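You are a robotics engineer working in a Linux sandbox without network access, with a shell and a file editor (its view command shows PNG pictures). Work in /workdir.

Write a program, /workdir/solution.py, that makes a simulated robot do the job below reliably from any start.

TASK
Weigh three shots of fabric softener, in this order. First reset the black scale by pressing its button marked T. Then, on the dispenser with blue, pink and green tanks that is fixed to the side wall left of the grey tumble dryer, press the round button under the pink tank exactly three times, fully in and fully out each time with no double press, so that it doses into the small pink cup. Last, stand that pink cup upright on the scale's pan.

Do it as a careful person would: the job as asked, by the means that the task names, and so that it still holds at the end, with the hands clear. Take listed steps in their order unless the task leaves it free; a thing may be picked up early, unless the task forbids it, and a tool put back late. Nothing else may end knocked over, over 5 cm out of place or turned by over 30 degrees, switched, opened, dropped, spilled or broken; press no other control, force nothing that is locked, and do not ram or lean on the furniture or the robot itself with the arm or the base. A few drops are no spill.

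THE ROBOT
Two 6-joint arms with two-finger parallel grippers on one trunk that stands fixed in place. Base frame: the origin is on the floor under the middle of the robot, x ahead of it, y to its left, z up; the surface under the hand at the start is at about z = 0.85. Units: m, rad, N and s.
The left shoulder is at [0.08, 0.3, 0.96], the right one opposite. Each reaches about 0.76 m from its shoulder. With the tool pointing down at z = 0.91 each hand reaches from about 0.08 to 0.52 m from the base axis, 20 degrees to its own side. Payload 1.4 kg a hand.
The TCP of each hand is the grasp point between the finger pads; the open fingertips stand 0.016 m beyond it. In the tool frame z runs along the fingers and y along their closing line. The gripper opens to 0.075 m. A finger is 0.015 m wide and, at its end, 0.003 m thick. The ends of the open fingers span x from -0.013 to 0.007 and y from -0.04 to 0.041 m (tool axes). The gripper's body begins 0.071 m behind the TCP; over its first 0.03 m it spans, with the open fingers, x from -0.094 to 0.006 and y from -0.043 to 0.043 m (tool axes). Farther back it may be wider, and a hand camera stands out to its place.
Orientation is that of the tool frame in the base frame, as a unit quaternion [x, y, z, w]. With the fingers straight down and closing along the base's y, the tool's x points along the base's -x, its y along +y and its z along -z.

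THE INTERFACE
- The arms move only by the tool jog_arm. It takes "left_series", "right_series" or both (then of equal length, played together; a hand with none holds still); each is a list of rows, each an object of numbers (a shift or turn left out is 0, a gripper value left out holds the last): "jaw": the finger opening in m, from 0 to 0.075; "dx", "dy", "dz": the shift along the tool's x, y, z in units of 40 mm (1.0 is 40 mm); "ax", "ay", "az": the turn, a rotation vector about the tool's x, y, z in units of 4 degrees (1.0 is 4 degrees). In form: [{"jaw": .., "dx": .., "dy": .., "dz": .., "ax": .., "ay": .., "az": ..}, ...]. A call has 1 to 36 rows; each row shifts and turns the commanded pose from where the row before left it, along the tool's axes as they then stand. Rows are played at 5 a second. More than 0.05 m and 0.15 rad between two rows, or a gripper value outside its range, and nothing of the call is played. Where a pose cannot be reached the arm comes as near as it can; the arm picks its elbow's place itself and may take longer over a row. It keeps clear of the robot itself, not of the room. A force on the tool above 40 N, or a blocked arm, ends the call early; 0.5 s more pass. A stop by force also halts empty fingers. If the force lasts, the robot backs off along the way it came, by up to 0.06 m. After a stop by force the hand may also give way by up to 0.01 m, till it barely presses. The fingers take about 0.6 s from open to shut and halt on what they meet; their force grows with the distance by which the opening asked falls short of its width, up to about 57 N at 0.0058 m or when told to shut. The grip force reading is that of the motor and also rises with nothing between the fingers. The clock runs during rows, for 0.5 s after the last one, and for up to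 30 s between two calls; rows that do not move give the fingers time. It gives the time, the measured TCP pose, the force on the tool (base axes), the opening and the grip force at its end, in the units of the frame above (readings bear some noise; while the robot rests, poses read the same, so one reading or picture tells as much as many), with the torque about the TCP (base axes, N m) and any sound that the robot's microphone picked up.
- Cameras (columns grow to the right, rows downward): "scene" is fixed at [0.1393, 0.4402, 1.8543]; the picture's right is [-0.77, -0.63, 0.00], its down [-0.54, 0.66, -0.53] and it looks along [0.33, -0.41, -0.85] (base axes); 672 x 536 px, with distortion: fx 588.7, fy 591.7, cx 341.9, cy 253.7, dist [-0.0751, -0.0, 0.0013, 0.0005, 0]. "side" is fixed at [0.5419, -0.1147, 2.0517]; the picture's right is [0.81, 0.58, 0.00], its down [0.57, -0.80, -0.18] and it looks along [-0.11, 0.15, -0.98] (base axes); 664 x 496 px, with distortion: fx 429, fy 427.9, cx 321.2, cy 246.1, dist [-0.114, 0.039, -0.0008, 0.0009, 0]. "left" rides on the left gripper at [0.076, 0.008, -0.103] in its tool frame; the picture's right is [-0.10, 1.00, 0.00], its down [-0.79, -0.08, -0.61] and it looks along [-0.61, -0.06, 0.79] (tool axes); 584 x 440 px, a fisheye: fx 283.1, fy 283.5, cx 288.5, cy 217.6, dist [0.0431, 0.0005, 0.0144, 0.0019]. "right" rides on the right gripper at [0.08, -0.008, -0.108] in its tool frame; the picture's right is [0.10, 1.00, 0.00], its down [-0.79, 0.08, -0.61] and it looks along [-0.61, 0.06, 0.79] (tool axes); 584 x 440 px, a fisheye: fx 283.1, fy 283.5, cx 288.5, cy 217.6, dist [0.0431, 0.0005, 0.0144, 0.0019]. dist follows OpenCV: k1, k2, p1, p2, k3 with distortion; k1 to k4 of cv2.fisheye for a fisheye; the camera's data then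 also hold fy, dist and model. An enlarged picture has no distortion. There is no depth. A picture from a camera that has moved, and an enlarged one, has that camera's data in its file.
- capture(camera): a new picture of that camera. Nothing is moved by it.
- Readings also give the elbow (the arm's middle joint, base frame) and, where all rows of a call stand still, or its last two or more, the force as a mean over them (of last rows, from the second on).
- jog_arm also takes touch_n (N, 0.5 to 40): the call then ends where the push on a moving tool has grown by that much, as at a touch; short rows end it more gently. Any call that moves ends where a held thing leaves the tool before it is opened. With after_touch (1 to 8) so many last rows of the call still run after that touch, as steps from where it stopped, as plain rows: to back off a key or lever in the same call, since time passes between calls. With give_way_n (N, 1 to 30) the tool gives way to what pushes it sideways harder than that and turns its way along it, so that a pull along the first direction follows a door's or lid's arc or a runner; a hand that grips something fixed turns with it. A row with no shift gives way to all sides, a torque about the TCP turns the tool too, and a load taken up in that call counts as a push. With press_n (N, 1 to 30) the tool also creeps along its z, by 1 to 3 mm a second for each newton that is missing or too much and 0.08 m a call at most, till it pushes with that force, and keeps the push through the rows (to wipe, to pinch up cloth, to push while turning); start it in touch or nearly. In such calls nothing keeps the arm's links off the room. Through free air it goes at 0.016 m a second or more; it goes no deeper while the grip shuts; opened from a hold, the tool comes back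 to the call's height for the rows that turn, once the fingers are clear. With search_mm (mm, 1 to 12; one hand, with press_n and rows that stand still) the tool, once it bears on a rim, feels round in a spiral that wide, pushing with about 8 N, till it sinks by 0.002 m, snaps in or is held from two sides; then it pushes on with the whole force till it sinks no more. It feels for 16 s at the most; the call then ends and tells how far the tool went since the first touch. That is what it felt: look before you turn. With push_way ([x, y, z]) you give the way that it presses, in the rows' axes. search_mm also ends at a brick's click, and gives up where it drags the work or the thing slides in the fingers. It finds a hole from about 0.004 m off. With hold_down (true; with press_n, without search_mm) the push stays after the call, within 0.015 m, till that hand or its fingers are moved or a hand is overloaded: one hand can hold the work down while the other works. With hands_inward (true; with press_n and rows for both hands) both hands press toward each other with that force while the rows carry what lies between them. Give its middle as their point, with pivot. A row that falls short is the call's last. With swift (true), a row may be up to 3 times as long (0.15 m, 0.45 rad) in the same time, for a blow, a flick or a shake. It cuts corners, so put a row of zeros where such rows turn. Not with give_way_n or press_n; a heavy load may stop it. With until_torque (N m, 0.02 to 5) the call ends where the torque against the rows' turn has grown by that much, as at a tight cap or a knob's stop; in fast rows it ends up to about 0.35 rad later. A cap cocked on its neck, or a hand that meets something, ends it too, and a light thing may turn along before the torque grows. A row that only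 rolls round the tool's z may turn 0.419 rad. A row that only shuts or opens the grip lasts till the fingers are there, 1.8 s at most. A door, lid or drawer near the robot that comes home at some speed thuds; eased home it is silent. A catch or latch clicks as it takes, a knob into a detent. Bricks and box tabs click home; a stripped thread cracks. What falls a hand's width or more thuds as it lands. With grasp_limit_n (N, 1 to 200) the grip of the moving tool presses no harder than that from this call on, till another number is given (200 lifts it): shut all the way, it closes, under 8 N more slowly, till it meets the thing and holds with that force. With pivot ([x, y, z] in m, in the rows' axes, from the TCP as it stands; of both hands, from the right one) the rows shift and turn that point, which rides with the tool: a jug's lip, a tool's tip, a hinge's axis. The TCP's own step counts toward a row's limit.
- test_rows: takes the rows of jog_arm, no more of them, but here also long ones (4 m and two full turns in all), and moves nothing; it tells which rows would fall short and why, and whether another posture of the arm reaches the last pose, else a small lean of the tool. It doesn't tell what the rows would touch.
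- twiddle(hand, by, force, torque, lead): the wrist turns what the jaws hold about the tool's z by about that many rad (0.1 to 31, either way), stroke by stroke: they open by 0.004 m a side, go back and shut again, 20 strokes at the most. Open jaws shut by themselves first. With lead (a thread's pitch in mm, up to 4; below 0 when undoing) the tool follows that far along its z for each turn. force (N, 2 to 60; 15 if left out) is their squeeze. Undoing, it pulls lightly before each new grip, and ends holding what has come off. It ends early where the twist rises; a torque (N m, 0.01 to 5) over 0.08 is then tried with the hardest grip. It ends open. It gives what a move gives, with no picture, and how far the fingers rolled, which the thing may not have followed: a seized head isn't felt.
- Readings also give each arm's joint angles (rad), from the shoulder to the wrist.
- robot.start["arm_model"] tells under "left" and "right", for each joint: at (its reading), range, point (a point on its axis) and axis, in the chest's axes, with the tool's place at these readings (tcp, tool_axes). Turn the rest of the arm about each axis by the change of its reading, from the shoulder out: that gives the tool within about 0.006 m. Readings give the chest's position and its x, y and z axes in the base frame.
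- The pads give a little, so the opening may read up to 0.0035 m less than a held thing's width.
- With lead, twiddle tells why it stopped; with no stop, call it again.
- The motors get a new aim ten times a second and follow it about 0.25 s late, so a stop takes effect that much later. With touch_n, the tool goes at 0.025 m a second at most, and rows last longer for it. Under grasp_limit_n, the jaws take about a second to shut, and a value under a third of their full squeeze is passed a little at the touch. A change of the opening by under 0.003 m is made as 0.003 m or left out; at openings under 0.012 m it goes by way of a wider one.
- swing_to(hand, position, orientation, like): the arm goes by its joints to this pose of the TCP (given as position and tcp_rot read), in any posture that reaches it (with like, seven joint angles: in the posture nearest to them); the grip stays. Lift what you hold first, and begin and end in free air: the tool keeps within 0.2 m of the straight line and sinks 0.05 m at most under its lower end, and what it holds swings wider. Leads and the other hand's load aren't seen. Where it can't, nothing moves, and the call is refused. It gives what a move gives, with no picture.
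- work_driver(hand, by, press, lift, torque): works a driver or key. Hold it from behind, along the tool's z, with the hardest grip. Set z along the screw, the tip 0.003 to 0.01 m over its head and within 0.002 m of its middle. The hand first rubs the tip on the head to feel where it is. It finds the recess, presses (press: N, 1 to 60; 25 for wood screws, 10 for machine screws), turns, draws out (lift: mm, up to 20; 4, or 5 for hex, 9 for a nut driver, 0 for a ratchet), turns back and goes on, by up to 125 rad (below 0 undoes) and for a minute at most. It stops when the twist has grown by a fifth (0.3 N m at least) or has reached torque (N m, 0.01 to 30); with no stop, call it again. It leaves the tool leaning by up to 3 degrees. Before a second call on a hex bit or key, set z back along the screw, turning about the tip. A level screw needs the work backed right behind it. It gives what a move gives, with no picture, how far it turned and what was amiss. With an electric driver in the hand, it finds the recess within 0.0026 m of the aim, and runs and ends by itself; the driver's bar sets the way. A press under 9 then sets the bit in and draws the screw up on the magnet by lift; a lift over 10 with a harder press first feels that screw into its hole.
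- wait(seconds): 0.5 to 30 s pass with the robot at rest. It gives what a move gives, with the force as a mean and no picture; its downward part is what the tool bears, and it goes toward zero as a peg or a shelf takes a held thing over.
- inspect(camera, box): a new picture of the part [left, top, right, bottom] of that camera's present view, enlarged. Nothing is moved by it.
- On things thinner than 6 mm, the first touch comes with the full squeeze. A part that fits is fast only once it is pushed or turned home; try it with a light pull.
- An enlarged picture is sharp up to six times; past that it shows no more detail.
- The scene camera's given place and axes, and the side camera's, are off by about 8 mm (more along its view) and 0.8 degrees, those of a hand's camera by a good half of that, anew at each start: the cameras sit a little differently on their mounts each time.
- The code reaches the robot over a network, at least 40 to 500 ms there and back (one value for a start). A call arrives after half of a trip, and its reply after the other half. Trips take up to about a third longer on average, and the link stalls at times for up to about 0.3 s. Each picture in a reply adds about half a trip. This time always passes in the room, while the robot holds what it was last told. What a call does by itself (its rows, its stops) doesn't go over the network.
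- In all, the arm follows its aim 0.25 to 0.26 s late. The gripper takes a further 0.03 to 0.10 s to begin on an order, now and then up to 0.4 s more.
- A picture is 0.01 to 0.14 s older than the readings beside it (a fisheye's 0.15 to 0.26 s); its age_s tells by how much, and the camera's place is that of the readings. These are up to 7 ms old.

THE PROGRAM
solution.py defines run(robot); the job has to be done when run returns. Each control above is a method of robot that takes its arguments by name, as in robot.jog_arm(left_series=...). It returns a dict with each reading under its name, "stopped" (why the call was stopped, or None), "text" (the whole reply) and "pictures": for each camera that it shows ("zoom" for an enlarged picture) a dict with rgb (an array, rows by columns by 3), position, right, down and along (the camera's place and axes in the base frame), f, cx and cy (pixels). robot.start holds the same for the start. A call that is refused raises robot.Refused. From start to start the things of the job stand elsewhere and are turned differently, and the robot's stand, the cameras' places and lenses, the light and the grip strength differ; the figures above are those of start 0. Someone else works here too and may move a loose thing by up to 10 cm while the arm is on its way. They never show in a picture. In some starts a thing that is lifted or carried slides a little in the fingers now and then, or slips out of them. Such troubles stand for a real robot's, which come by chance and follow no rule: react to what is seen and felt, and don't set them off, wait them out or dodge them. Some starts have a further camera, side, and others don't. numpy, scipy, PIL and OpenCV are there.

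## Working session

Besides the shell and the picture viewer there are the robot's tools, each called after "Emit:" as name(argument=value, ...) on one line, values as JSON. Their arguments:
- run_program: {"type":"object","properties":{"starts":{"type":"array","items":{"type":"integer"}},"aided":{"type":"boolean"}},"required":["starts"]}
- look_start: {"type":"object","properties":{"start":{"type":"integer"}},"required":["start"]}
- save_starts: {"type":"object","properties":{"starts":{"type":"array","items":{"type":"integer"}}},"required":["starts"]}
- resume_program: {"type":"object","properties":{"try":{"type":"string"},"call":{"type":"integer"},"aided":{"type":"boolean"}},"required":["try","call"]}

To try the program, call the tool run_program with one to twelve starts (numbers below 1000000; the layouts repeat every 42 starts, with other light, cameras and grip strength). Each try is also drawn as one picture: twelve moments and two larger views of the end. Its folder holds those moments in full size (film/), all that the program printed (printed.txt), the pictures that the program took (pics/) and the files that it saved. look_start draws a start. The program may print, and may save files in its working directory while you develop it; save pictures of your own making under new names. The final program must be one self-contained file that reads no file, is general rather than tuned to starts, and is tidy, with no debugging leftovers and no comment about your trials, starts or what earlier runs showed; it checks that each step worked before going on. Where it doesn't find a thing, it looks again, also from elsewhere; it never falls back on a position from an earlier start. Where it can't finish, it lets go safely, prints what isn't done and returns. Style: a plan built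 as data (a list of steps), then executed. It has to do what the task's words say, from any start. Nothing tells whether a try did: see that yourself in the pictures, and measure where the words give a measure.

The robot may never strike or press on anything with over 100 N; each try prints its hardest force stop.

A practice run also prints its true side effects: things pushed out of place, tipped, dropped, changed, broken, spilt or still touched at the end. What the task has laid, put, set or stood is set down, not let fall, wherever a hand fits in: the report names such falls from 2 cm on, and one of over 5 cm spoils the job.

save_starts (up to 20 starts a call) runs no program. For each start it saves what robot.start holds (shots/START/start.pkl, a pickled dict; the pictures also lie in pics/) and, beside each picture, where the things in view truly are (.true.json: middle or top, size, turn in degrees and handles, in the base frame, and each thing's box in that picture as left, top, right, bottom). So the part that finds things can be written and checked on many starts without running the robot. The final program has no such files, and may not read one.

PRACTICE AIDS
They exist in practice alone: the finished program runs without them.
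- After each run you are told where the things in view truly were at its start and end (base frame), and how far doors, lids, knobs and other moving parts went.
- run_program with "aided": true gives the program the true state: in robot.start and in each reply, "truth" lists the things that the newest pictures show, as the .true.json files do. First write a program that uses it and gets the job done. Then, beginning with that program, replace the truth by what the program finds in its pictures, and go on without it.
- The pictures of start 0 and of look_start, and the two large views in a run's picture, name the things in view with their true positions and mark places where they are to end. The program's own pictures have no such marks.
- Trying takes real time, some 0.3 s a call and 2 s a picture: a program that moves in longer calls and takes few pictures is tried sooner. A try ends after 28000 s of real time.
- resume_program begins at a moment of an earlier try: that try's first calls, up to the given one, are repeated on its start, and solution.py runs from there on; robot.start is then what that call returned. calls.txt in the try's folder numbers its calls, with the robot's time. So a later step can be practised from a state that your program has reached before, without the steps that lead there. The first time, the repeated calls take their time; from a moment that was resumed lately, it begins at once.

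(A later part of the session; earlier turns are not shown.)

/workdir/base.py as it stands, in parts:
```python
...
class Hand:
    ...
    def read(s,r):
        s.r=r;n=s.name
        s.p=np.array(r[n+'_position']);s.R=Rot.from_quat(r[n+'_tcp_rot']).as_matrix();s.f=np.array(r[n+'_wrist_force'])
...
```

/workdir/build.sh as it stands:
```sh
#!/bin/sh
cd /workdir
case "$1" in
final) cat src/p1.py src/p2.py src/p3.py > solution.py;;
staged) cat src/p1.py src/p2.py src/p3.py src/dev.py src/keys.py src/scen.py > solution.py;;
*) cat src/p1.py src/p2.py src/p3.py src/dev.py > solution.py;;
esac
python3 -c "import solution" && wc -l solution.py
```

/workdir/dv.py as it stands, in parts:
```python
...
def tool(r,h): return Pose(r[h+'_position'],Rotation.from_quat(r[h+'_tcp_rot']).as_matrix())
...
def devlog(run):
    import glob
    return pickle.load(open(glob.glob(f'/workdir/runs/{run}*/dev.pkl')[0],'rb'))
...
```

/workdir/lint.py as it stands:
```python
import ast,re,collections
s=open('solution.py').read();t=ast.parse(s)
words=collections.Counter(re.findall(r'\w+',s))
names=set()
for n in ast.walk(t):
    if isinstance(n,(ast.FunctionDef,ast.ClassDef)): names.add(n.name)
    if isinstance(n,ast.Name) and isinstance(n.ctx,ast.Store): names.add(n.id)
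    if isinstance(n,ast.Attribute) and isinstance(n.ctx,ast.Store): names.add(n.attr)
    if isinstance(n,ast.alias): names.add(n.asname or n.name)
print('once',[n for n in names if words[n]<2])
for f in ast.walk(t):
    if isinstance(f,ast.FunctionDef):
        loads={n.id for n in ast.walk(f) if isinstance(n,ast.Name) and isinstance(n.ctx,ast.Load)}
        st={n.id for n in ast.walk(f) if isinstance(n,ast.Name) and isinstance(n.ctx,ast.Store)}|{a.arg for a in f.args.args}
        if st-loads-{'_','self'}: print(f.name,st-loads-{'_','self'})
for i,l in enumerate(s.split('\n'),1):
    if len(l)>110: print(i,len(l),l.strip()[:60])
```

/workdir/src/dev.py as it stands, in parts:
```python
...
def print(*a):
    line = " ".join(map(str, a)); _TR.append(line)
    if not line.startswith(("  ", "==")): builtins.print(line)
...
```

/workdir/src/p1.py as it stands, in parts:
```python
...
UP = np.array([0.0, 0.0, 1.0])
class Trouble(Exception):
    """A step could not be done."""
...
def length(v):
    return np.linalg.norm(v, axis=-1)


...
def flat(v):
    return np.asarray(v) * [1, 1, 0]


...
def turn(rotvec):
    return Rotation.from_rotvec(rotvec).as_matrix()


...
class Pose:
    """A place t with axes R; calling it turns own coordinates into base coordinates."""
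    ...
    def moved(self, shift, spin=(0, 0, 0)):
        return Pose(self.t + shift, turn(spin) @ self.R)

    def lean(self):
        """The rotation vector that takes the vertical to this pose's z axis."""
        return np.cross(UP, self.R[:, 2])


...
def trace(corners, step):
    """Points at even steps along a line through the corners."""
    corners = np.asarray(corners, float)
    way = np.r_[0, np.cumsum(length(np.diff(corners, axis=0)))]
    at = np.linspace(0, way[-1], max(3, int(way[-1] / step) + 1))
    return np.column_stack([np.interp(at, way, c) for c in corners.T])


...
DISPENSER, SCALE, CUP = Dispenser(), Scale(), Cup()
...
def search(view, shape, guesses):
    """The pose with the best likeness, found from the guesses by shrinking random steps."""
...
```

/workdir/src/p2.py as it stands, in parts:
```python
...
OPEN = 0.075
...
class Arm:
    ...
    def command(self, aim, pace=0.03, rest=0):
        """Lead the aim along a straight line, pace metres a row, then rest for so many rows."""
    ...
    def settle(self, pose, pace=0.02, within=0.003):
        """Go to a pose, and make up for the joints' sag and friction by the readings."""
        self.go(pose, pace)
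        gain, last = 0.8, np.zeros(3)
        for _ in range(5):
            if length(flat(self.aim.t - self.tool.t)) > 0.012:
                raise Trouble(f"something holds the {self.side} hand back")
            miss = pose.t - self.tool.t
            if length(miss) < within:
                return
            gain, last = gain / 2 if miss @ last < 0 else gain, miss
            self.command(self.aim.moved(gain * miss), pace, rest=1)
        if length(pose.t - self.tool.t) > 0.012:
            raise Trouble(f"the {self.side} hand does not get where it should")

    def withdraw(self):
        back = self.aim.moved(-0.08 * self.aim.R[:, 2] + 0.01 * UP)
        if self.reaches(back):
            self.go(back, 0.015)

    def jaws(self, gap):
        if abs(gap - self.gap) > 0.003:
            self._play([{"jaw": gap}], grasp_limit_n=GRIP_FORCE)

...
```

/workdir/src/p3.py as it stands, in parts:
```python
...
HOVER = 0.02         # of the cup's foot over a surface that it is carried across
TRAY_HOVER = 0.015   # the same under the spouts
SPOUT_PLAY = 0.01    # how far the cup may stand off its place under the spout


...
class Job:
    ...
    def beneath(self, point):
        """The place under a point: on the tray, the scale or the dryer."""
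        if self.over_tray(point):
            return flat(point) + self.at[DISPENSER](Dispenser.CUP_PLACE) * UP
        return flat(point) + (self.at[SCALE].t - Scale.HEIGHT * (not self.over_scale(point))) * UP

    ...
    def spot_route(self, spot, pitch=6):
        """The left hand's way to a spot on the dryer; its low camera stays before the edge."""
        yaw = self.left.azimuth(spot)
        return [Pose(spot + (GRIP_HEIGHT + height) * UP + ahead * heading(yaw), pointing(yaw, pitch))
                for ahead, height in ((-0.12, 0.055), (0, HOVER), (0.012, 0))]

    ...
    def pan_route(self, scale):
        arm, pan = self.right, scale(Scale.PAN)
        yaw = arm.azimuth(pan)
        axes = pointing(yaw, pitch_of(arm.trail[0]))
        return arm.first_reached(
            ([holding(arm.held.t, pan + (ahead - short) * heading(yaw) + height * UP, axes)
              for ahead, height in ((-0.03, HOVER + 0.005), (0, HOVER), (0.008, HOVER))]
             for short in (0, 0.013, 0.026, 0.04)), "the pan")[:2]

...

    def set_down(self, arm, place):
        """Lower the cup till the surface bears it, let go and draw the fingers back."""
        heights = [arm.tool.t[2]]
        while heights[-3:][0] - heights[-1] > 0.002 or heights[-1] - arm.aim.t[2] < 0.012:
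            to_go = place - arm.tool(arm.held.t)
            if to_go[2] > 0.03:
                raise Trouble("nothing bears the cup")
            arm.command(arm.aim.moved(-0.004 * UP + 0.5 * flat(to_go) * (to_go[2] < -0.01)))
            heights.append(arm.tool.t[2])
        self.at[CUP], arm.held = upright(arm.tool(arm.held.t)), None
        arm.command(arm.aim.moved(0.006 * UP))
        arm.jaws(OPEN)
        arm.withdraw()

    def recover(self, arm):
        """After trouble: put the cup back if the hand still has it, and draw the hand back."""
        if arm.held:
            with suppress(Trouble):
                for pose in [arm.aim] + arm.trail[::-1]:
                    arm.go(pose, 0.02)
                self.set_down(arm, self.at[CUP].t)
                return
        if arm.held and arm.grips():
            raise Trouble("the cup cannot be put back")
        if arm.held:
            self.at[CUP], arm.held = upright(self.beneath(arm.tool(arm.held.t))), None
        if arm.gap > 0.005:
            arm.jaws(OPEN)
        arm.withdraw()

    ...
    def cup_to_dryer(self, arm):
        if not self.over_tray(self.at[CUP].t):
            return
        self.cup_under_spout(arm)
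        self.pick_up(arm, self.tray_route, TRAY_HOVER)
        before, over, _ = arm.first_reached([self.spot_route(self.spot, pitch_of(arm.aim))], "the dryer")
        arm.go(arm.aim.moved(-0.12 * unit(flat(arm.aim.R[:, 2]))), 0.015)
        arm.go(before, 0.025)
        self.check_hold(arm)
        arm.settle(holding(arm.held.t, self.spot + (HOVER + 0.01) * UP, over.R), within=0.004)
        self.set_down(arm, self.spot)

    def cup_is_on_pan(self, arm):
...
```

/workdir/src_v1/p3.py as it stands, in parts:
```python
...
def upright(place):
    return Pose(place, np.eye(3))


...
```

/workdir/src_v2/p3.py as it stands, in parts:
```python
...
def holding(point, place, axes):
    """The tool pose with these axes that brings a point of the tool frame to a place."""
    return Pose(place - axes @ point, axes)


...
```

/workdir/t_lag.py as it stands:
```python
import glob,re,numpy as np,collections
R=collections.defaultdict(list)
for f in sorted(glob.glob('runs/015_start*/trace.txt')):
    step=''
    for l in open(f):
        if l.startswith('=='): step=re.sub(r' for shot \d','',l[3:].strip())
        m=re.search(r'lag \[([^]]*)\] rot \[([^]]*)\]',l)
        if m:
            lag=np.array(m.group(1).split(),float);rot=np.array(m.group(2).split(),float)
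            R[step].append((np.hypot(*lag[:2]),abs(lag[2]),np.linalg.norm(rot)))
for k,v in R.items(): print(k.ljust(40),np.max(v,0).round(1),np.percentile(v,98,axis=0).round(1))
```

Emit:
run_program(starts=[25,24], aided=true)

```text
start 25: the program ran to its end; ended at 242 s after 191 calls; force stops 0; side effects: none; picture: runs/015_start25/film.png
truly, at the start (base frame, m): powder scale tare button middle [0.544, -0.226, 0.869], slid to -0.0 (shut 0.0, open 0.002); softener dispenser button middle [0.558, 0.303, 1.172], slid to -0.0 (shut 0.0, open 0.005); softener cup middle [0.571, 0.317, 1.03], turned -135.0 degrees; powder scale pan top [0.656, -0.26, 0.868], turned -135.0 degrees; tumble dryer program dial middle [0.403, -0.255, 0.776], turned to 0.0 degrees (shut 0.0, open 315.0); tumble dryer power button middle [0.3, -0.37, 0.76], slid to -0.0 (shut 0.0, open 0.002); tumble dryer water tank middle [0.592, -0.184, 0.768], slid to 0.0 (shut 0.0, open 0.2); powder scale middle [0.643, -0.247, 0.859], turned -135.0 degrees; tumble dryer start button middle [0.225, -0.445, 0.76], slid to -0.0 (shut 0.0, open 0.002); powder cup middle [0.665, -0.467, 0.88], turned -135.0 degrees; dehumidifier button middle [0.233, 0.403, 0.563], slid to -0.0 (shut 0.0, open 0.003); detergent dispenser button middle [0.498, 0.363, 1.172], slid to -0.0 (shut 0.0, open 0.005); dehumidifier plug middle [0.331, 0.642, 0.7], turned -45.0 degrees; soap dispenser button middle [0.618, 0.243, 1.172], slid to -0.0 (shut 0.0, open 0.005); hand vacuum middle [0.722, -0.579, 0.926], turned -135.0 degrees; washing machine soap drawer middle [0.164, -0.652, 0.77], slid to 0.0 (shut 0.0, open 0.2)
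truly, at the end (base frame, m): powder scale tare button middle [0.544, -0.226, 0.869], slid to -0.0 (shut 0.0, open 0.002); softener dispenser button middle [0.558, 0.303, 1.172], slid to -0.0 (shut 0.0, open 0.005); softener cup middle [0.663, -0.257, 0.898], turned 131.0 degrees; powder scale pan top [0.656, -0.26, 0.868], turned -135.0 degrees; detergent dispenser button middle [0.498, 0.363, 1.172], slid to -0.0 (shut 0.0, open 0.005); soap dispenser button middle [0.618, 0.243, 1.172], slid to -0.0 (shut 0.0, open 0.005); tumble dryer program dial middle [0.403, -0.255, 0.776], turned to 0.0 degrees (shut 0.0, open 315.0); tumble dryer power button middle [0.3, -0.37, 0.76], slid to -0.0 (shut 0.0, open 0.002); powder scale middle [0.643, -0.247, 0.859], turned -135.0 degrees; tumble dryer start button middle [0.225, -0.445, 0.76], slid to -0.0 (shut 0.0, open 0.002); powder cup middle [0.665, -0.467, 0.88], turned -135.0 degrees; tumble dryer water tank middle [0.592, -0.184, 0.768], slid to 0.0 (shut 0.0, open 0.2)
truly, parts that move: powder scale tare button slides from 0 (shut) to 2 (open) mm: -0 at the start, -0 to 2 on the way, -0 at the end; softener dispenser button slides from 0 (shut) to 5 (open) mm: -0 at the start, -0 to 5 on the way, -0 at the end; tumble dryer program dial turns from 0 (shut) to 315 (open) degrees: 0 at the start, 0 to 0 on the way, 0 at the end; tumble dryer power button slides from 0 (shut) to 2 (open) mm: -0 at the start, -0 to -0 on the way, -0 at the end; tumble dryer water tank slides from 0 (shut) to 200 (open) mm: 0 at the start, 0 to 0 on the way, 0 at the end; tumble dryer start button slides from 0 (shut) to 2 (open) mm: -0 at the start, -0 to -0 on the way, -0 at the end; dehumidifier button slides from 0 (shut) to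 3 (open) mm: -0 at the start, -0 to -0 on the way, -0 at the end; detergent dispenser button slides from 0 (shut) to 5 (open) mm: -0 at the start, -0 to -0 on the way, -0 at the end
staged 25
Done: the scale is reset, three shots are dosed and the cup stands on the pan.

start 24: the program ran to its end; ended at 281 s after 211 calls; force stops 0; side effects: none; picture: runs/015_start24/film.png
truly, at the start (base frame, m): powder scale tare button middle [0.544, -0.226, 0.869], slid to -0.0 (shut 0.0, open 0.002); softener dispenser button middle [0.558, 0.303, 1.172], slid to -0.0 (shut 0.0, open 0.005); softener cup middle [0.571, 0.317, 1.03], turned -135.0 degrees; powder scale pan top [0.656, -0.26, 0.868], turned -135.0 degrees; tumble dryer program dial middle [0.403, -0.255, 0.776], turned to 0.0 degrees (shut 0.0, open 315.0); tumble dryer power button middle [0.3, -0.37, 0.76], slid to -0.0 (shut 0.0, open 0.002); powder scale middle [0.643, -0.247, 0.859], turned -135.0 degrees; tumble dryer water tank middle [0.592, -0.184, 0.768], slid to 0.0 (shut 0.0, open 0.2); tumble dryer start button middle [0.225, -0.445, 0.76], slid to -0.0 (shut 0.0, open 0.002); powder cup middle [0.665, -0.467, 0.88], turned -135.0 degrees; dehumidifier button middle [0.233, 0.403, 0.563], slid to -0.0 (shut 0.0, open 0.003); detergent dispenser button middle [0.498, 0.363, 1.172], slid to -0.0 (shut 0.0, open 0.005); dehumidifier plug middle [0.331, 0.642, 0.7], turned -45.0 degrees; hand vacuum middle [0.722, -0.579, 0.926], turned -135.0 degrees; soap dispenser button middle [0.618, 0.243, 1.172], slid to -0.0 (shut 0.0, open 0.005); washing machine soap drawer middle [0.164, -0.652, 0.77], slid to 0.0 (shut 0.0, open 0.2)
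truly, at the end (base frame, m): powder scale tare button middle [0.544, -0.226, 0.869], slid to -0.0 (shut 0.0, open 0.002); softener dispenser button middle [0.558, 0.303, 1.172], slid to -0.0 (shut 0.0, open 0.005); softener cup middle [0.662, -0.257, 0.898], turned 136.0 degrees; powder scale pan top [0.656, -0.26, 0.868], turned -135.0 degrees; detergent dispenser button middle [0.498, 0.363, 1.172], slid to -0.0 (shut 0.0, open 0.005); soap dispenser button middle [0.618, 0.243, 1.172], slid to -0.0 (shut 0.0, open 0.005); tumble dryer program dial middle [0.403, -0.255, 0.776], turned to 0.0 degrees (shut 0.0, open 315.0); tumble dryer power button middle [0.3, -0.37, 0.76], slid to -0.0 (shut 0.0, open 0.002); powder scale middle [0.643, -0.247, 0.859], turned -135.0 degrees; tumble dryer start button middle [0.225, -0.445, 0.76], slid to -0.0 (shut 0.0, open 0.002); powder cup middle [0.665, -0.467, 0.88], turned -135.0 degrees; tumble dryer water tank middle [0.592, -0.184, 0.768], slid to 0.0 (shut 0.0, open 0.2)
truly, parts that move: powder scale tare button slides from 0 (shut) to 2 (open) mm: -0 at the start, -0 to 2 on the way, -0 at the end; softener dispenser button slides from 0 (shut) to 5 (open) mm: -0 at the start, -0 to 5 on the way, -0 at the end; tumble dryer program dial turns from 0 (shut) to 315 (open) degrees: 0 at the start, 0 to 0 on the way, 0 at the end; tumble dryer power button slides from 0 (shut) to 2 (open) mm: -0 at the start, -0 to -0 on the way, -0 at the end; tumble dryer water tank slides from 0 (shut) to 200 (open) mm: 0 at the start, 0 to 0 on the way, 0 at the end; tumble dryer start button slides from 0 (shut) to 2 (open) mm: -0 at the start, -0 to -0 on the way, -0 at the end; dehumidifier button slides from 0 (shut) to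 3 (open) mm: -0 at the start, -0 to -0 on the way, -0 at the end; detergent dispenser button slides from 0 (shut) to 5 (open) mm: -0 at the start, -0 to -0 on the way, -0 at the end
staged 24
Done: the scale is reset, three shots are dosed and the cup stands on the pan.
```

```bash
cd /workdir && ./build.sh final; for s in 25 24; do grep "spout off" runs/015_start$s/trace.txt | tr -s ' ' | tr '\n' ';'; echo; done; sed -i 's/01\[0-2\]_start/015_start/' t_lag.py; python3 t_lag.py | grep -E "STAGE|cup"
```

```text
1080 solution.py
 spout off [-0.2 0.6 0.9] True; spout off [-0.2 0.1 0.9] True; spout off [-0.2 0.5 1. ] True; spout off [-0.3 -0.2 1. ] True; spout off [-83.9 -20.6 0.6] False; spout off [5.5 2.8 1.1] True;
 spout off [-0.3 0.3 0.8] True; spout off [-63.5 29. 0.9] False; spout off [4.4 0.7 0.9] True; spout off [4.4 0.1 0.9] True; spout off [4.2 1.5 0.8] True; spout off [ 4.5 -0. 1.1] True;
STAGE                                    [ 5.2 15.9  2.6] [ 4.9 14.4  2.6]
have the cup under the pink tank         [ 4.  15.7  2.2] [ 3.9 13.4  2.2]
stand the cup on the dryer               [ 8.2 47.9  5.9] [ 7.5 41.9  5.6]
stand the cup on the pan                 [ 6.  15.4  1.8] [ 5.5 13.9  1.7]
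```

```bash
cd /workdir && python3 - <<'E'
import re
for s in (24,25):
    L=open(f'runs/015_start{s}/trace.txt').read().split('\n')
    big=[i for i,l in enumerate(L) if (m:=re.search(r'lag \[([^]]*)\]',l)) and abs(float(m.group(1).split()[2]))>26]
    if big:
        print(s)
        for l in L[big[0]-12:big[-1]+4]: print(re.sub(r' el .*','',l)[:140])
E
```

```text
25
  143 t177.5 l n3 p [0.5641 0.3154 1.0568] lag [ 1.1 -0.9 12.9] rot [ 0.1 -1.3 -1.3] f [1.3, -0.8, -2.9] gap 0.0564
  144 t178.8 l n3 p [0.5654 0.315  1.0695] lag [ 0.7 -1.1 10.5] rot [-0.  -1.  -0.8] f [0.1, 0.0, -2.4] gap 0.0564
  145 t181.5 l n9 p [0.477  0.2359 1.0779] lag [-2.8  0.7  2.1] rot [-0.3 -0.4 -0.3] f [3.6, -2.2, 0.0] gap 0.0564
  146 t186.3 l n21 p [ 0.3781 -0.2098  0.9435] lag [ 0.8 -3.1 -4.2] rot [0.3 0.2 0.2] f [-3.3, 4.1, 0.2] gap 0.0564
      fit v25 the pink cup agree 0.82 like 0.94 t [ 0.3801 -0.2119  0.9026] lean [-1.5 -1.1] yaw -7.8 moved [ 2. -2.  1.] err [-14.  -8.  29
      fit v25 the pink cup agree 0.84 like 0.94 t [ 0.3801 -0.2119  0.9027] lean [-1.5 -1.1] yaw -7.8 moved [ 2. -2. -6.] err [-14.  -8.  29
      fit v25 the pink cup agree 0.84 like 0.94 t [ 0.3801 -0.2119  0.9026] lean [-1.6 -1.2] yaw -7.8 moved [ 2. -2.  8.] err [-14.  -8.  29
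      fit v25 the pink cup agree 0.46 like 0.94 t [ 0.3782 -0.2086  0.9105] lean [-2.5 -2.7] yaw -7.8 moved [-0.  2. -5.] err [-16.  -5.  36
      fit v25 the pink cup agree 0.39 like 0.81 t [ 0.3845 -0.2185  0.8856] lean [-1.3 -2. ] yaw -7.8 moved [ 6. -8. -2.] err [ -9. -15.  12
      hold [40.3  0.7  6.9] change [-1.3  0.7  2.2] lean [-1.5 -1.1]
  148 t188.9 l n8 p [ 0.4402 -0.3116  0.9239] lag [  0.2  -1.3 -10.8] rot [-0.2  1.   0.2] f [-3.9, 7.6, 2.2] gap 0.0564
  149 t190.0 l n2 p [ 0.4411 -0.3134  0.9229] lag [ -0.6  -0.5 -18.4] rot [0.  2.  0.2] f [-7.4, 9.8, 3.2] gap 0.0564
  150 t191.0 l n2 p [ 0.4417 -0.3142  0.9228] lag [ -1.8   0.7 -26.1] rot [-0.   2.7  0.2] f [-2.9, 5.2, 2.4] gap 0.0564
  151 t192.0 l n2 p [ 0.4419 -0.3154  0.9226] lag [ -3.    3.  -33.6] rot [-0.1  3.7  0.1] f [-2.0, 3.4, 3.9] gap 0.0564
  152 t193.1 l n2 p [ 0.4416 -0.3153  0.9224] lag [ -4.    4.9 -40.9] rot [-0.   5.   0.2] f [1.0, -0.5, 3.6] gap 0.0564
  153 t194.1 l n2 p [ 0.4415 -0.3149  0.9219] lag [ -4.9   6.5 -47.9] rot [-0.1  5.9  0.1] f [0.6, 0.2, 4.7] gap 0.0564
  154 t194.9 l n1 p [ 0.4415 -0.315   0.9224] lag [ -4.9   6.6 -42.4] rot [-0.   5.9  0.1] f [-0.4, -0.2, 4.2] gap 0.0564
  155 t196.0 l n1 p [ 0.4389 -0.3104  0.9039] lag [ -2.3   2.  -23.9] rot [0.  2.6 0.2] f [-1.3, 2.8, 2.5] gap 0.075
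  156 t198.0 l n7 p [ 0.3947 -0.2413  0.8922] lag [-0.1  0.4  6.2] rot [-0.1 -0.8 -0.3] f [2.3, -3.6, -3.2] gap 0.075
== take the left hand clear
```

```bash
cd /workdir && cat > t_z.py <<'E'
from dv import *
import glob
def tr(rec,n,dz):
    for t in rec['truth'] or []:
        if t['name']==n: return np.array(t['centre'])+dz*UP
rows=[]
for run in sorted(glob.glob('runs/01[0-5]_start*')):
    L=devlog(run[5:]);V=L['views']
    def best(i,name): 
        fs=[f for f in L['fits'] if f[0]==i and f[1]==name]; return max(fs,key=lambda f:f[6])
    holds=sorted({f[0] for f in L['fits'] if f[1]=='the pink cup' and not f[4]})
    e=[(best(i,'the pink cup')[5][0]-tr(V[i],'softener cup',-.03))*1000 for i in holds[-3:]]
    i=[l[0] for l in L['locs'] if 'spot' in V[l[0]]['step']][-1]
    f=best(i,'the scale');c=Pose(*f[8]);p=Pose(*f[5]);lev=c.t+turn(-p.lean())@(p.t-c.t)
    es=(lev-tr(V[i],'powder scale',.009))*1000
    # real foot heights over the surface at the three held-cup looks
    h=[(tr(V[i],'softener cup',-.03)[2]-z)*1000 for i,z in zip(holds[-3:],(.85,.85,.868))]
    print(run[5:].ljust(12),'L',e[0].round(0),'scale',es.round(0),'dz %4.0f'%(e[0][2]-es[2]),'R',e[1][2].round(0),e[2][2].round(0),'real h',np.round(h))
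E
python3 t_z.py
```

```text
010_start15  L [ 0. -4. -1.] scale [-4. 18.  2.] dz   -3 R 14.0 14.0 real h [55. 35. 18.]
010_start31  L [ 10.   3. -12.] scale [-0.  1. -9.] dz   -4 R -10.0 -9.0 real h [62. 37. 18.]
010_start4   L [ 3. -1. -3.] scale [ 2. -1. -5.] dz    2 R -4.0 -3.0 real h [52. 38. 19.]
010_start5   L [ 14.   1. -11.] scale [ 2. -6. -6.] dz   -6 R -4.0 -2.0 real h [58. 35. 19.]
011_start10  L [-9. -7. 23.] scale [ 2. -6. -4.] dz   27 R 0.0 1.0 real h [33. 35. 20.]
011_start11  L [-7.  6.  4.] scale [ 0.  8. -1.] dz    5 R 7.0 7.0 real h [48. 36. 17.]
011_start12  L [-6. -4.  8.] scale [ 2. -0. -0.] dz    8 R 7.0 8.0 real h [45. 35. 19.]
011_start13  L [-5.  1.  8.] scale [ 4. -9. -4.] dz   12 R 0.0 2.0 real h [46. 37. 20.]
011_start6   L [-14.  -6.  21.] scale [ 3. -5. -5.] dz   26 R -1.0 -0.0 real h [35. 34. 18.]
011_start7   L [  4.   4. -10.] scale [-0.  7. -6.] dz   -4 R -7.0 -7.0 real h [58. 34. 19.]
011_start8   L [-0. -2. -1.] scale [ 2. -1. -6.] dz    5 R -9.0 -8.0 real h [49. 36. 19.]
011_start9   L [ 2. -4. -1.] scale [ 3. -6. -7.] dz    7 R -7.0 -7.0 real h [49. 35. 19.]
012_start14  L [-9. -5. 14.] scale [ 3. -1.  2.] dz   12 R 12.0 11.0 real h [45. 36. 18.]
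012_start16  L [-1. -4.  8.] scale [ 2. -5. -6.] dz   14 R -10.0 -11.0 real h [43. 36. 20.]
012_start17  L [-5. -2. 10.] scale [ 3. -5. -1.] dz   12 R 7.0 6.0 real h [44. 37. 19.]
012_start18  L [-17. -11.  27.] scale [ 1.  2. -3.] dz   29 R 6.0 5.0 real h [30. 35. 20.]
012_start19  L [ 2. -1.  2.] scale [ 2.  6. -2.] dz    4 R 6.0 7.0 real h [50. 33. 19.]
012_start20  L [-1. -2.  5.] scale [ 3. -8. -4.] dz    9 R -1.0 -0.0 real h [47. 36. 21.]
012_start22  L [ 5. -2.  3.] scale [-0.  9. -6.] dz    9 R -3.0 -3.0 real h [46. 36. 19.]
012_start26  L [-4. -4. 13.] scale [ 0. -1. -6.] dz   19 R -6.0 -5.0 real h [38. 36. 18.]
013_start23  L [-4. -3.  9.] scale [  4. -11.  -5.] dz   14 R -6.0 -6.0 real h [44. 35. 21.]
013_start24  L [-4. -4.  9.] scale [2. 0. 0.] dz    9 R 9.0 9.0 real h [46. 37. 19.]
013_start25  L [-15.  -7.  28.] scale [ 2. -1. -6.] dz   34 R -8.0 -7.0 real h [32. 35. 19.]
013_start27  L [-5. -5. 11.] scale [  3. -10.  -2.] dz   12 R 5.0 5.0 real h [45. 39. 18.]
013_start28  L [-7. -5. 13.] scale [-1.  6. -5.] dz   18 R -5.0 -3.0 real h [38. 35. 22.]
013_start29  L [-4. -2. 10.] scale [ 4. -6.  5.] dz    5 R 19.0 20.0 real h [52. 35. 17.]
013_start30  L [-9. -6. 16.] scale [ 1.  2. -6.] dz   22 R -6.0 -5.0 real h [37. 36. 21.]
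014_start24  L [-5. -4.  9.] scale [2. 1. 1.] dz    8 R 8.0 9.0 real h [51. 37. 21.]
014_start25  L [-14.  -7.  28.] scale [ 1. -0. -8.] dz   36 R -8.0 -8.0 real h [25. 35. 22.]
015_start24  L [-3. -2.  9.] scale [2. 0. 1.] dz    8 R 9.0 9.0 real h [50. 37. 19.]
015_start25  L [-14.  -8.  29.] scale [ 2. -0. -8.] dz   36 R -8.0 -8.0 real h [24. 37. 19.]
```

```bash
cd /workdir && python3 - <<'E'
p=open('src/p3.py').read()
p=p.replace('''TRAY_HOVER = 0.015   # the same under the spouts
''','''TRAY_HOVER = 0.015   # the same under the spouts
SPOT_HOVER = 0.065   # the same where the height is known from the other arm only
''')
p=p.replace("for ahead, height in ((-0.12, 0.055), (0, HOVER), (0.012, 0))]","for ahead, height in ((-0.12, SPOT_HOVER + 0.02), (0, SPOT_HOVER), (0.012, 0))]")
p=p.replace('''        arm.settle(holding(arm.held.t, self.spot + (HOVER + 0.01) * UP, over.R), within=0.004)
        self.set_down(arm, self.spot)
''','''        arm.settle(holding(arm.held.t, self.spot + SPOT_HOVER * UP, over.R), within=0.006)
        self.set_down(arm, self.spot)
        self.at[CUP] = upright(self.beneath(self.at[CUP].t))
''')
p=p.replace("((-0.03, HOVER + 0.005), (0, HOVER), (0.008, HOVER))","((-0.03, HOVER + 0.015), (0, HOVER), (0.008, HOVER))")
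open('src/p3.py','w').write(p)
p=open('src/p2.py').read()
p=p.replace("if length(flat(self.aim.t - self.tool.t)) > 0.012:","if length((self.aim.t - self.tool.t) * [1, 1, 0.5]) > 0.012:")
open('src/p2.py','w').write(p)
E
cat > t_down.py <<'E'
import glob,re,sys,numpy as np
out={'l':[],'r':[]};g3=[]
for f in sorted(glob.glob(f'runs/{sys.argv[1]}_start*/trace.txt')):
    rows=[]
    for l in open(f):
        m=re.search(r' ([lr]) n(\d+) p \[([^]]*)\] lag \[([^]]*)\].*gap ([\d.]+)',l)
        if m: rows.append((m.group(1),int(m.group(2)),float(m.group(3).split()[2]),np.array(m.group(4).split(),float),float(m.group(5))))
    for h in 'lr':
        R=[r for r in rows if r[0]==h]
        # lead in free descent: single-row steps with the cup after which the hand still sank by over 3 mm
        free=[-a[3][2] for a,b in zip(R,R[1:]) if a[1]==b[1]==1 and .045<a[4]<.066 and .045<b[4]<.066 and a[2]-b[2]>.003]
        if free: out[h].append(max(free))
        g3+= [np.linalg.norm(r[3]*[1,1,.5]) for r in R if r[1] in(2,3) and r[3][2]>0 and r[4]>.045]
for h in 'lr': print(h,np.sort(out[h]).round(1))
print('guard',np.sort(g3)[-6:].round(1))
E
python3 t_down.py '01[0-2]'; ./build.sh
```

```text
l [ 0.2  0.4  1.5  2.1  2.8  2.9  3.3  4.4  4.5  4.7  6.2  6.5  6.8  7.8
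  8.6  8.7 13.2]
r [4.  4.7 5.9 6.  6.  6.2 6.6 6.9 6.9 7.  7.1 7.2 7.3 7.3 7.4 7.6 7.7 8.
 8.3 8.5]
guard [6.3 6.4 6.4 6.6 6.8 6.9]
1183 solution.py
```

```bash
cd /workdir && python3 - <<'E'
import glob,re,numpy as np
for f in sorted(glob.glob('runs/01[0-2]_start*/trace.txt')):
    t=open(f).read();t=t[t.index('== stand the cup on the dryer'):t.index('== take the left')];t=t[t.rindex('hold '):]
    R=[(int(m.group(1)),float(m.group(2).split()[2])*1000,-float(m.group(3).split()[2])) for m in re.finditer(r' l n(\d+) p \[([^]]*)\] lag \[([^]]*)\].*gap 0.05',t)][:-1]
    if max(r[2] for r in R[:3])>5: print(f[5:16],' '.join('%s%.0f/%.0f'%('' if n==1 else '*',z-R[-1][1],l) for n,z,l in R))
E
```

```text
010_start31 *36/6 *32/6 29/8 28/10 22/9 20/10 16/10 15/13 9/12 2/8 0/11 0/14
011_start10 *8/6 *2/5 1/7 1/11 0/14
011_start6/ *8/7 *1/6 0/9 0/13
011_start7/ *37/6 *31/5 28/6 25/6 19/4 16/6 15/8 11/8 7/8 3/9 0/10 -0/13 0/17
011_start8/ *28/6 *24/6 20/7 16/6 11/6 7/5 4/7 0/7 -0/10 0/15
011_start9/ *25/5 *19/4 13/1 9/2 4/-0 1/1 0/4 0/8 0/12
012_start16 *18/5 *12/4 10/5 6/5 3/6 0/7 0/11 0/15
012_start18 *3/6 *1/8 0/11 0/15
```

```bash
cd /workdir && python3 - <<'E'
p=open('src/p3.py').read()
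old=p[p.index("    def set_down"):p.index("    def recover")]
new='''    def set_down(self, arm, place):
        """Lower the cup till the surface bears it, let go and draw the fingers back.
        It is borne when the hand has stayed for three steps, well above its aim."""
        heights = [np.inf] * 3
        while (lead := arm.tool.t[2] - arm.aim.t[2]) < 0.016 or heights[-3] - arm.tool.t[2] > 0.002:
            heights.append(arm.tool.t[2])
            to_go = place - arm.tool(arm.held.t)
            if to_go[2] > 0.03:
                raise Trouble("nothing bears the cup")
            arm.command(arm.aim.moved(-0.004 * UP + 0.5 * flat(to_go) * (to_go[2] < -0.01)))
        self.at[CUP], arm.held = upright(arm.tool(arm.held.t)), None
        arm.command(arm.aim.moved((lead - 0.007) * UP))
        arm.jaws(OPEN)
        arm.withdraw()

'''
p=p.replace(old,new);open('src/p3.py','w').write(p)
E
./build.sh final && python3 lint.py && ./build.sh
```

```text
1083 solution.py
once ['run', '__call__', '__matmul__']
edges {'eye'}
1184 solution.py
```

Emit:
run_program(starts=[25,31,15,18], aided=true)

```text
start 25: the program ran to its end; ended at 181 s after 142 calls; force stops 0; side effects: none; picture: runs/016_start25/film.png
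truly, at the start (base frame, m): powder scale tare button middle [0.544, -0.226, 0.869], slid to -0.0 (shut 0.0, open 0.002); softener dispenser button middle [0.558, 0.303, 1.172], slid to -0.0 (shut 0.0, open 0.005); softener cup middle [0.571, 0.317, 1.03], turned -135.0 degrees; powder scale pan top [0.656, -0.26, 0.868], turned -135.0 degrees; tumble dryer program dial middle [0.403, -0.255, 0.776], turned to 0.0 degrees (shut 0.0, open 315.0); tumble dryer power button middle [0.3, -0.37, 0.76], slid to -0.0 (shut 0.0, open 0.002); tumble dryer water tank middle [0.592, -0.184, 0.768], slid to 0.0 (shut 0.0, open 0.2); powder scale middle [0.643, -0.247, 0.859], turned -135.0 degrees; tumble dryer start button middle [0.225, -0.445, 0.76], slid to -0.0 (shut 0.0, open 0.002); powder cup middle [0.665, -0.467, 0.88], turned -135.0 degrees; dehumidifier button middle [0.233, 0.403, 0.563], slid to -0.0 (shut 0.0, open 0.003); detergent dispenser button middle [0.498, 0.363, 1.172], slid to -0.0 (shut 0.0, open 0.005); dehumidifier plug middle [0.331, 0.642, 0.7], turned -45.0 degrees; soap dispenser button middle [0.618, 0.243, 1.172], slid to -0.0 (shut 0.0, open 0.005); hand vacuum middle [0.722, -0.579, 0.926], turned -135.0 degrees; washing machine soap drawer middle [0.164, -0.652, 0.77], slid to 0.0 (shut 0.0, open 0.2)
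truly, at the end (base frame, m): powder scale tare button middle [0.544, -0.226, 0.869], slid to -0.0 (shut 0.0, open 0.002); softener dispenser button middle [0.558, 0.303, 1.172], slid to -0.0 (shut 0.0, open 0.005); softener cup middle [0.659, -0.258, 0.898], turned 137.0 degrees; powder scale pan top [0.656, -0.26, 0.868], turned -135.0 degrees; detergent dispenser button middle [0.498, 0.363, 1.172], slid to -0.0 (shut 0.0, open 0.005); soap dispenser button middle [0.618, 0.243, 1.172], slid to -0.0 (shut 0.0, open 0.005); tumble dryer program dial middle [0.403, -0.255, 0.776], turned to 0.0 degrees (shut 0.0, open 315.0); tumble dryer power button middle [0.3, -0.37, 0.76], slid to -0.0 (shut 0.0, open 0.002); powder scale middle [0.643, -0.247, 0.859], turned -135.0 degrees; tumble dryer start button middle [0.225, -0.445, 0.76], slid to -0.0 (shut 0.0, open 0.002); powder cup middle [0.665, -0.467, 0.88], turned -135.0 degrees; tumble dryer water tank middle [0.592, -0.184, 0.768], slid to 0.0 (shut 0.0, open 0.2)
truly, parts that move: powder scale tare button slides from 0 (shut) to 2 (open) mm: -0 at the start, -0 to 2 on the way, -0 at the end; softener dispenser button slides from 0 (shut) to 5 (open) mm: -0 at the start, -0 to 5 on the way, -0 at the end; tumble dryer program dial turns from 0 (shut) to 315 (open) degrees: 0 at the start, 0 to 0 on the way, 0 at the end; tumble dryer power button slides from 0 (shut) to 2 (open) mm: -0 at the start, -0 to -0 on the way, -0 at the end; tumble dryer water tank slides from 0 (shut) to 200 (open) mm: 0 at the start, 0 to 0 on the way, 0 at the end; tumble dryer start button slides from 0 (shut) to 2 (open) mm: -0 at the start, -0 to -0 on the way, -0 at the end; dehumidifier button slides from 0 (shut) to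 3 (open) mm: -0 at the start, -0 to -0 on the way, -0 at the end; detergent dispenser button slides from 0 (shut) to 5 (open) mm: -0 at the start, -0 to -0 on the way, -0 at the end
Done: the scale is reset, three shots are dosed and the cup stands on the pan.

start 31: the program ran to its end; ended at 237 s after 157 calls; force stops 0; side effects: none; picture: runs/016_start31/film.png
truly, at the start (base frame, m): powder scale tare button middle [0.473, -0.296, 0.869], slid to -0.0 (shut 0.0, open 0.002); softener dispenser button middle [0.487, 0.233, 1.172], slid to -0.0 (shut 0.0, open 0.005); softener cup middle [0.501, 0.246, 1.03], turned -135.0 degrees; powder scale pan top [0.585, -0.331, 0.868], turned -135.0 degrees; washing machine soap drawer middle [0.094, -0.722, 0.77], slid to 0.0 (shut 0.0, open 0.2); tumble dryer program dial middle [0.333, -0.326, 0.776], turned to 0.0 degrees (shut 0.0, open 315.0); laundry capsule middle [0.085, -0.764, 0.859], turned -135.0 degrees; powder cup middle [0.594, -0.537, 0.88], turned -135.0 degrees; detergent dispenser button middle [0.427, 0.293, 1.172], slid to -0.0 (shut 0.0, open 0.005); laundry capsule middle [0.06, -0.817, 0.859], turned -115.0 degrees; hand vacuum middle [0.651, -0.65, 0.926], turned -135.0 degrees; hand vacuum power button middle [0.594, -0.707, 1.002], slid to -0.0 (shut 0.0, open 0.002); dehumidifier button middle [0.163, 0.332, 0.563], slid to -0.0 (shut 0.0, open 0.003); dehumidifier plug middle [0.26, 0.571, 0.7], turned -45.0 degrees; soap dispenser button middle [0.547, 0.173, 1.172], slid to -0.0 (shut 0.0, open 0.005); powder scale middle [0.573, -0.318, 0.859], turned -135.0 degrees
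truly, at the end (base frame, m): powder scale tare button middle [0.473, -0.296, 0.869], slid to -0.0 (shut 0.0, open 0.002); softener dispenser button middle [0.487, 0.233, 1.172], slid to -0.0 (shut 0.0, open 0.005); softener cup middle [0.593, -0.33, 0.898], turned 133.0 degrees; powder scale pan top [0.585, -0.331, 0.868], turned -135.0 degrees; detergent dispenser button middle [0.427, 0.293, 1.172], slid to -0.0 (shut 0.0, open 0.005); soap dispenser button middle [0.547, 0.173, 1.172], slid to -0.0 (shut 0.0, open 0.005); powder scale middle [0.573, -0.318, 0.859], turned -135.0 degrees; tumble dryer program dial middle [0.333, -0.326, 0.776], turned to 0.0 degrees (shut 0.0, open 315.0); tumble dryer water tank middle [0.521, -0.254, 0.768], slid to 0.0 (shut 0.0, open 0.2); tumble dryer power button middle [0.229, -0.441, 0.76], slid to -0.0 (shut 0.0, open 0.002); powder cup middle [0.594, -0.537, 0.88], turned -135.0 degrees
truly, parts that move: powder scale tare button slides from 0 (shut) to 2 (open) mm: -0 at the start, -0 to 2 on the way, -0 at the end; softener dispenser button slides from 0 (shut) to 5 (open) mm: -0 at the start, -0 to 5 on the way, -0 at the end; washing machine soap drawer slides from 0 (shut) to 200 (open) mm: 0 at the start, 0 to 0 on the way, 0 at the end; tumble dryer program dial turns from 0 (shut) to 315 (open) degrees: 0 at the start, 0 to 0 on the way, 0 at the end; detergent dispenser button slides from 0 (shut) to 5 (open) mm: -0 at the start, -0 to -0 on the way, -0 at the end; hand vacuum power button slides from 0 (shut) to 2 (open) mm: -0 at the start, -0 to -0 on the way, -0 at the end; dehumidifier button slides from 0 (shut) to 3 (open) mm: -0 at the start, -0 to -0 on the way, -0 at the end; soap dispenser button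 slides from 0 (shut) to 5 (open) mm: -0 at the start, -0 to -0 on the way, -0 at the end
Done: the scale is reset, three shots are dosed and the cup stands on the pan.

start 15: the program ran to its end; ended at 194 s after 152 calls; force stops 0; side effects: none; picture: runs/016_start15/film.png
truly, at the start (base frame, m): powder scale tare button middle [0.579, -0.12, 0.869], slid to -0.0 (shut 0.0, open 0.002); softener dispenser button middle [0.593, 0.409, 1.172], slid to -0.0 (shut 0.0, open 0.005); softener cup middle [0.607, 0.423, 1.03], turned -135.0 degrees; powder scale pan top [0.692, -0.154, 0.868], turned -135.0 degrees; tumble dryer power button middle [0.335, -0.264, 0.76], slid to -0.0 (shut 0.0, open 0.002); tumble dryer start button middle [0.261, -0.338, 0.76], slid to -0.0 (shut 0.0, open 0.002); tumble dryer program dial middle [0.439, -0.149, 0.776], turned to 0.0 degrees (shut 0.0, open 315.0); powder cup middle [0.7, -0.361, 0.88], turned -135.0 degrees; powder scale middle [0.679, -0.141, 0.859], turned -135.0 degrees; washing machine soap drawer middle [0.2, -0.546, 0.77], slid to 0.0 (shut 0.0, open 0.2); tumble dryer water tank middle [0.627, -0.078, 0.768], slid to 0.0 (shut 0.0, open 0.2); detergent dispenser button middle [0.533, 0.47, 1.172], slid to -0.0 (shut 0.0, open 0.005); soap dispenser button middle [0.653, 0.349, 1.172], slid to -0.0 (shut 0.0, open 0.005); hand vacuum middle [0.757, -0.473, 0.926], turned -135.0 degrees; hand vacuum power button middle [0.701, -0.53, 1.002], slid to -0.0 (shut 0.0, open 0.002); dehumidifier button middle [0.269, 0.509, 0.563], slid to -0.0 (shut 0.0, open 0.003)
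truly, at the end (base frame, m): powder scale tare button middle [0.579, -0.119, 0.869], slid to -0.0 (shut 0.0, open 0.002); softener dispenser button middle [0.593, 0.409, 1.172], slid to -0.0 (shut 0.0, open 0.005); softener cup middle [0.696, -0.152, 0.898], turned 131.0 degrees; powder scale pan top [0.692, -0.154, 0.868], turned -135.0 degrees; tumble dryer power button middle [0.335, -0.264, 0.76], slid to -0.0 (shut 0.0, open 0.002); tumble dryer start button middle [0.261, -0.338, 0.76], slid to -0.0 (shut 0.0, open 0.002); tumble dryer program dial middle [0.439, -0.149, 0.776], turned to 0.0 degrees (shut 0.0, open 315.0); detergent dispenser button middle [0.533, 0.47, 1.172], slid to -0.0 (shut 0.0, open 0.005); soap dispenser button middle [0.653, 0.349, 1.172], slid to -0.0 (shut 0.0, open 0.005); powder cup middle [0.7, -0.361, 0.88], turned -135.0 degrees; laundry capsule middle [0.191, -0.587, 0.859], turned -135.0 degrees; hand vacuum power button middle [0.701, -0.53, 1.002], slid to -0.0 (shut 0.0, open 0.002); powder scale middle [0.679, -0.141, 0.859], turned -135.0 degrees; washing machine soap drawer middle [0.2, -0.546, 0.77], slid to 0.0 (shut 0.0, open 0.2)
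truly, parts that move: powder scale tare button slides from 0 (shut) to 2 (open) mm: -0 at the start, -0 to 2 on the way, -0 at the end; softener dispenser button slides from 0 (shut) to 5 (open) mm: -0 at the start, -0 to 5 on the way, -0 at the end; tumble dryer power button slides from 0 (shut) to 2 (open) mm: -0 at the start, -0 to -0 on the way, -0 at the end; tumble dryer start button slides from 0 (shut) to 2 (open) mm: -0 at the start, -0 to -0 on the way, -0 at the end; tumble dryer program dial turns from 0 (shut) to 315 (open) degrees: 0 at the start, 0 to 0 on the way, 0 at the end; washing machine soap drawer slides from 0 (shut) to 200 (open) mm: 0 at the start, 0 to 0 on the way, 0 at the end; tumble dryer water tank slides from 0 (shut) to 200 (open) mm: 0 at the start, 0 to 0 on the way, 0 at the end; detergent dispenser button slides from 0 (shut) to 5 (open) mm: -0 at the start, -0 to -0 on the way, -0 at the end
Done: the scale is reset, three shots are dosed and the cup stands on the pan.

start 18: the program ran to its end; ended at 190 s after 143 calls; force stops 0; side effects: none; picture: runs/016_start18/film.png
truly, at the start (base frame, m): powder scale tare button middle [0.544, -0.226, 0.869], slid to -0.0 (shut 0.0, open 0.002); softener dispenser button middle [0.558, 0.303, 1.172], slid to -0.0 (shut 0.0, open 0.005); softener cup middle [0.571, 0.317, 1.03], turned -135.0 degrees; powder scale pan top [0.656, -0.26, 0.868], turned -135.0 degrees; tumble dryer program dial middle [0.403, -0.255, 0.776], turned to 0.0 degrees (shut 0.0, open 315.0); tumble dryer power button middle [0.3, -0.37, 0.76], slid to -0.0 (shut 0.0, open 0.002); powder scale middle [0.643, -0.247, 0.859], turned -135.0 degrees; tumble dryer water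 tank middle [0.592, -0.184, 0.768], slid to 0.0 (shut 0.0, open 0.2); tumble dryer start button middle [0.225, -0.445, 0.76], slid to -0.0 (shut 0.0, open 0.002); powder cup middle [0.665, -0.467, 0.88], turned -135.0 degrees; dehumidifier button middle [0.233, 0.403, 0.563], slid to -0.0 (shut 0.0, open 0.003); detergent dispenser button middle [0.498, 0.363, 1.172], slid to -0.0 (shut 0.0, open 0.005); dehumidifier plug middle [0.331, 0.642, 0.7], turned -45.0 degrees; hand vacuum middle [0.722, -0.579, 0.926], turned -135.0 degrees; soap dispenser button middle [0.618, 0.243, 1.172], slid to -0.0 (shut 0.0, open 0.005); washing machine soap drawer middle [0.164, -0.652, 0.77], slid to 0.0 (shut 0.0, open 0.2)
truly, at the end (base frame, m): powder scale tare button middle [0.544, -0.226, 0.869], slid to -0.0 (shut 0.0, open 0.002); softener dispenser button middle [0.558, 0.303, 1.172], slid to -0.0 (shut 0.0, open 0.005); softener cup middle [0.663, -0.257, 0.898], turned 132.0 degrees; powder scale pan top [0.656, -0.26, 0.868], turned -135.0 degrees; detergent dispenser button middle [0.498, 0.363, 1.172], slid to -0.0 (shut 0.0, open 0.005); soap dispenser button middle [0.618, 0.243, 1.172], slid to -0.0 (shut 0.0, open 0.005); tumble dryer program dial middle [0.403, -0.255, 0.776], turned to 0.0 degrees (shut 0.0, open 315.0); tumble dryer power button middle [0.3, -0.37, 0.76], slid to -0.0 (shut 0.0, open 0.002); powder scale middle [0.643, -0.247, 0.859], turned -135.0 degrees; tumble dryer start button middle [0.225, -0.445, 0.76], slid to -0.0 (shut 0.0, open 0.002); powder cup middle [0.665, -0.467, 0.88], turned -135.0 degrees; tumble dryer water tank middle [0.592, -0.184, 0.768], slid to 0.0 (shut 0.0, open 0.2)
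truly, parts that move: powder scale tare button slides from 0 (shut) to 2 (open) mm: -0 at the start, -0 to 2 on the way, -0 at the end; softener dispenser button slides from 0 (shut) to 5 (open) mm: -0 at the start, -0 to 5 on the way, -0 at the end; tumble dryer program dial turns from 0 (shut) to 315 (open) degrees: 0 at the start, 0 to 0 on the way, 0 at the end; tumble dryer power button slides from 0 (shut) to 2 (open) mm: -0 at the start, -0 to -0 on the way, -0 at the end; tumble dryer water tank slides from 0 (shut) to 200 (open) mm: 0 at the start, 0 to 0 on the way, 0 at the end; tumble dryer start button slides from 0 (shut) to 2 (open) mm: -0 at the start, -0 to -0 on the way, -0 at the end; dehumidifier button slides from 0 (shut) to 3 (open) mm: -0 at the start, -0 to -0 on the way, -0 at the end; detergent dispenser button slides from 0 (shut) to 5 (open) mm: -0 at the start, -0 to -0 on the way, -0 at the end
Done: the scale is reset, three shots are dosed and the cup stands on the pan.
```

```bash
cd /workdir && ./build.sh final; sed -i "s/'runs\/01\[0-5\]_start\*'/f'runs\/{sys.argv[1]}_start*'/" t_z.py; python3 t_z.py 016; python3 - <<'E'
import glob,re,numpy as np
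for f in sorted(glob.glob('runs/016_start*/trace.txt')):
    T=open(f).read()
    for a,b,h in (('== stand the cup on the dryer','== take the left','l'),('== stand the cup on the pan','== take the right','r')):
        t=T[T.index(a):T.index(b)];t=t[t.rindex('hold '):]
        R=[(float(m.group(1).split()[2])*1000,-float(m.group(2).split()[2])) for m in re.finditer(r' n\d+ p \[([^]]*)\] lag \[([^]]*)\]',t)][:-1]
        print(f[9:16],h,' '.join('%.0f/%.0f'%(z-R[-3][0],l) for z,l in R))
E
python3 summ.py 016 | grep -E "min|NOT|!!"
```

```text
1083 solution.py
016_start15  L [ 1. -4. -1.] scale [-4. 19.  2.] dz   -2 R 14.0 14.0 real h [85. 35. 18.]
016_start18  L [-16. -10.  27.] scale [ 2.  2. -2.] dz   29 R 5.0 6.0 real h [58. 35. 17.]
016_start25  L [-13.  -7.  29.] scale [ 2. -0. -6.] dz   35 R -8.0 -8.0 real h [53. 39. 19.]
016_start31  L [ 10.   3. -11.] scale [-0.  2. -8.] dz   -3 R -10.0 -10.0 real h [90. 40. 20.]
start15 l 71/5 66/4 63/5 58/4 54/4 53/7 49/7 46/8 42/8 36/6 33/8 29/7 25/7 21/7 17/7 13/7 6/4 2/4 0/6 0/10 0/14 0/18 1/8 -6/1
start15 r 17/7 15/8 8/6 6/8 1/7 -0/9 -0/13 -1/17 0/8 -2/6 46/-6
start18 l 39/6 31/2 26/2 28/8 24/8 22/9 16/8 12/8 5/5 1/5 1/8 0/12 0/16 0/20 1/8 -1/6
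start18 r 15/5 13/7 9/7 5/7 1/7 -0/10 0/14 -0/18 0/7 -1/6 53/-3
start25 l 32/6 25/4 22/5 20/7 19/10 14/8 11/10 5/8 1/8 1/12 0/15 0/19 1/8 -1/6
start25 r 16/1 14/3 13/7 6/4 3/5 2/7 1/10 0/14 -0/17 0/7 -2/5 53/-4
start31 l 72/6 67/5 63/5 64/10 60/11 53/7 50/8 48/10 46/12 41/11 34/8 33/11 27/9 22/8 17/8 16/10 12/10 9/11 6/12 0/10 0/14 0/19 0/22 1/8 -4/3
start31 r 16/1 14/3 10/3 6/3 2/4 0/5 1/10 0/13 -0/16 0/8 -2/6 54/-2
   min {'pink cup': [0.89, 0.95], 'dispenser': [0.76, 0.82], 'scale': [0.89, 0.75]} elbow 0.89
   min {'pink cup': [0.8, 0.93], 'dispenser': [0.72, 0.88], 'scale': [0.86, 0.72]} elbow 1.023
   min {'pink cup': [0.78, 0.95], 'dispenser': [0.72, 0.88], 'scale': [0.88, 0.72]} elbow 0.993
   min {'pink cup': [0.85, 0.95], 'dispenser': [0.77, 0.85], 'scale': [0.86, 0.74]} elbow 0.742
```

```bash
cd /workdir && ./build.sh final && grep -c -E "pickle|truth|practice" solution.py; md5sum solution.py
```

```text
1083 solution.py
0
8458bf3be3080cc373082eca688447d8  solution.py
```

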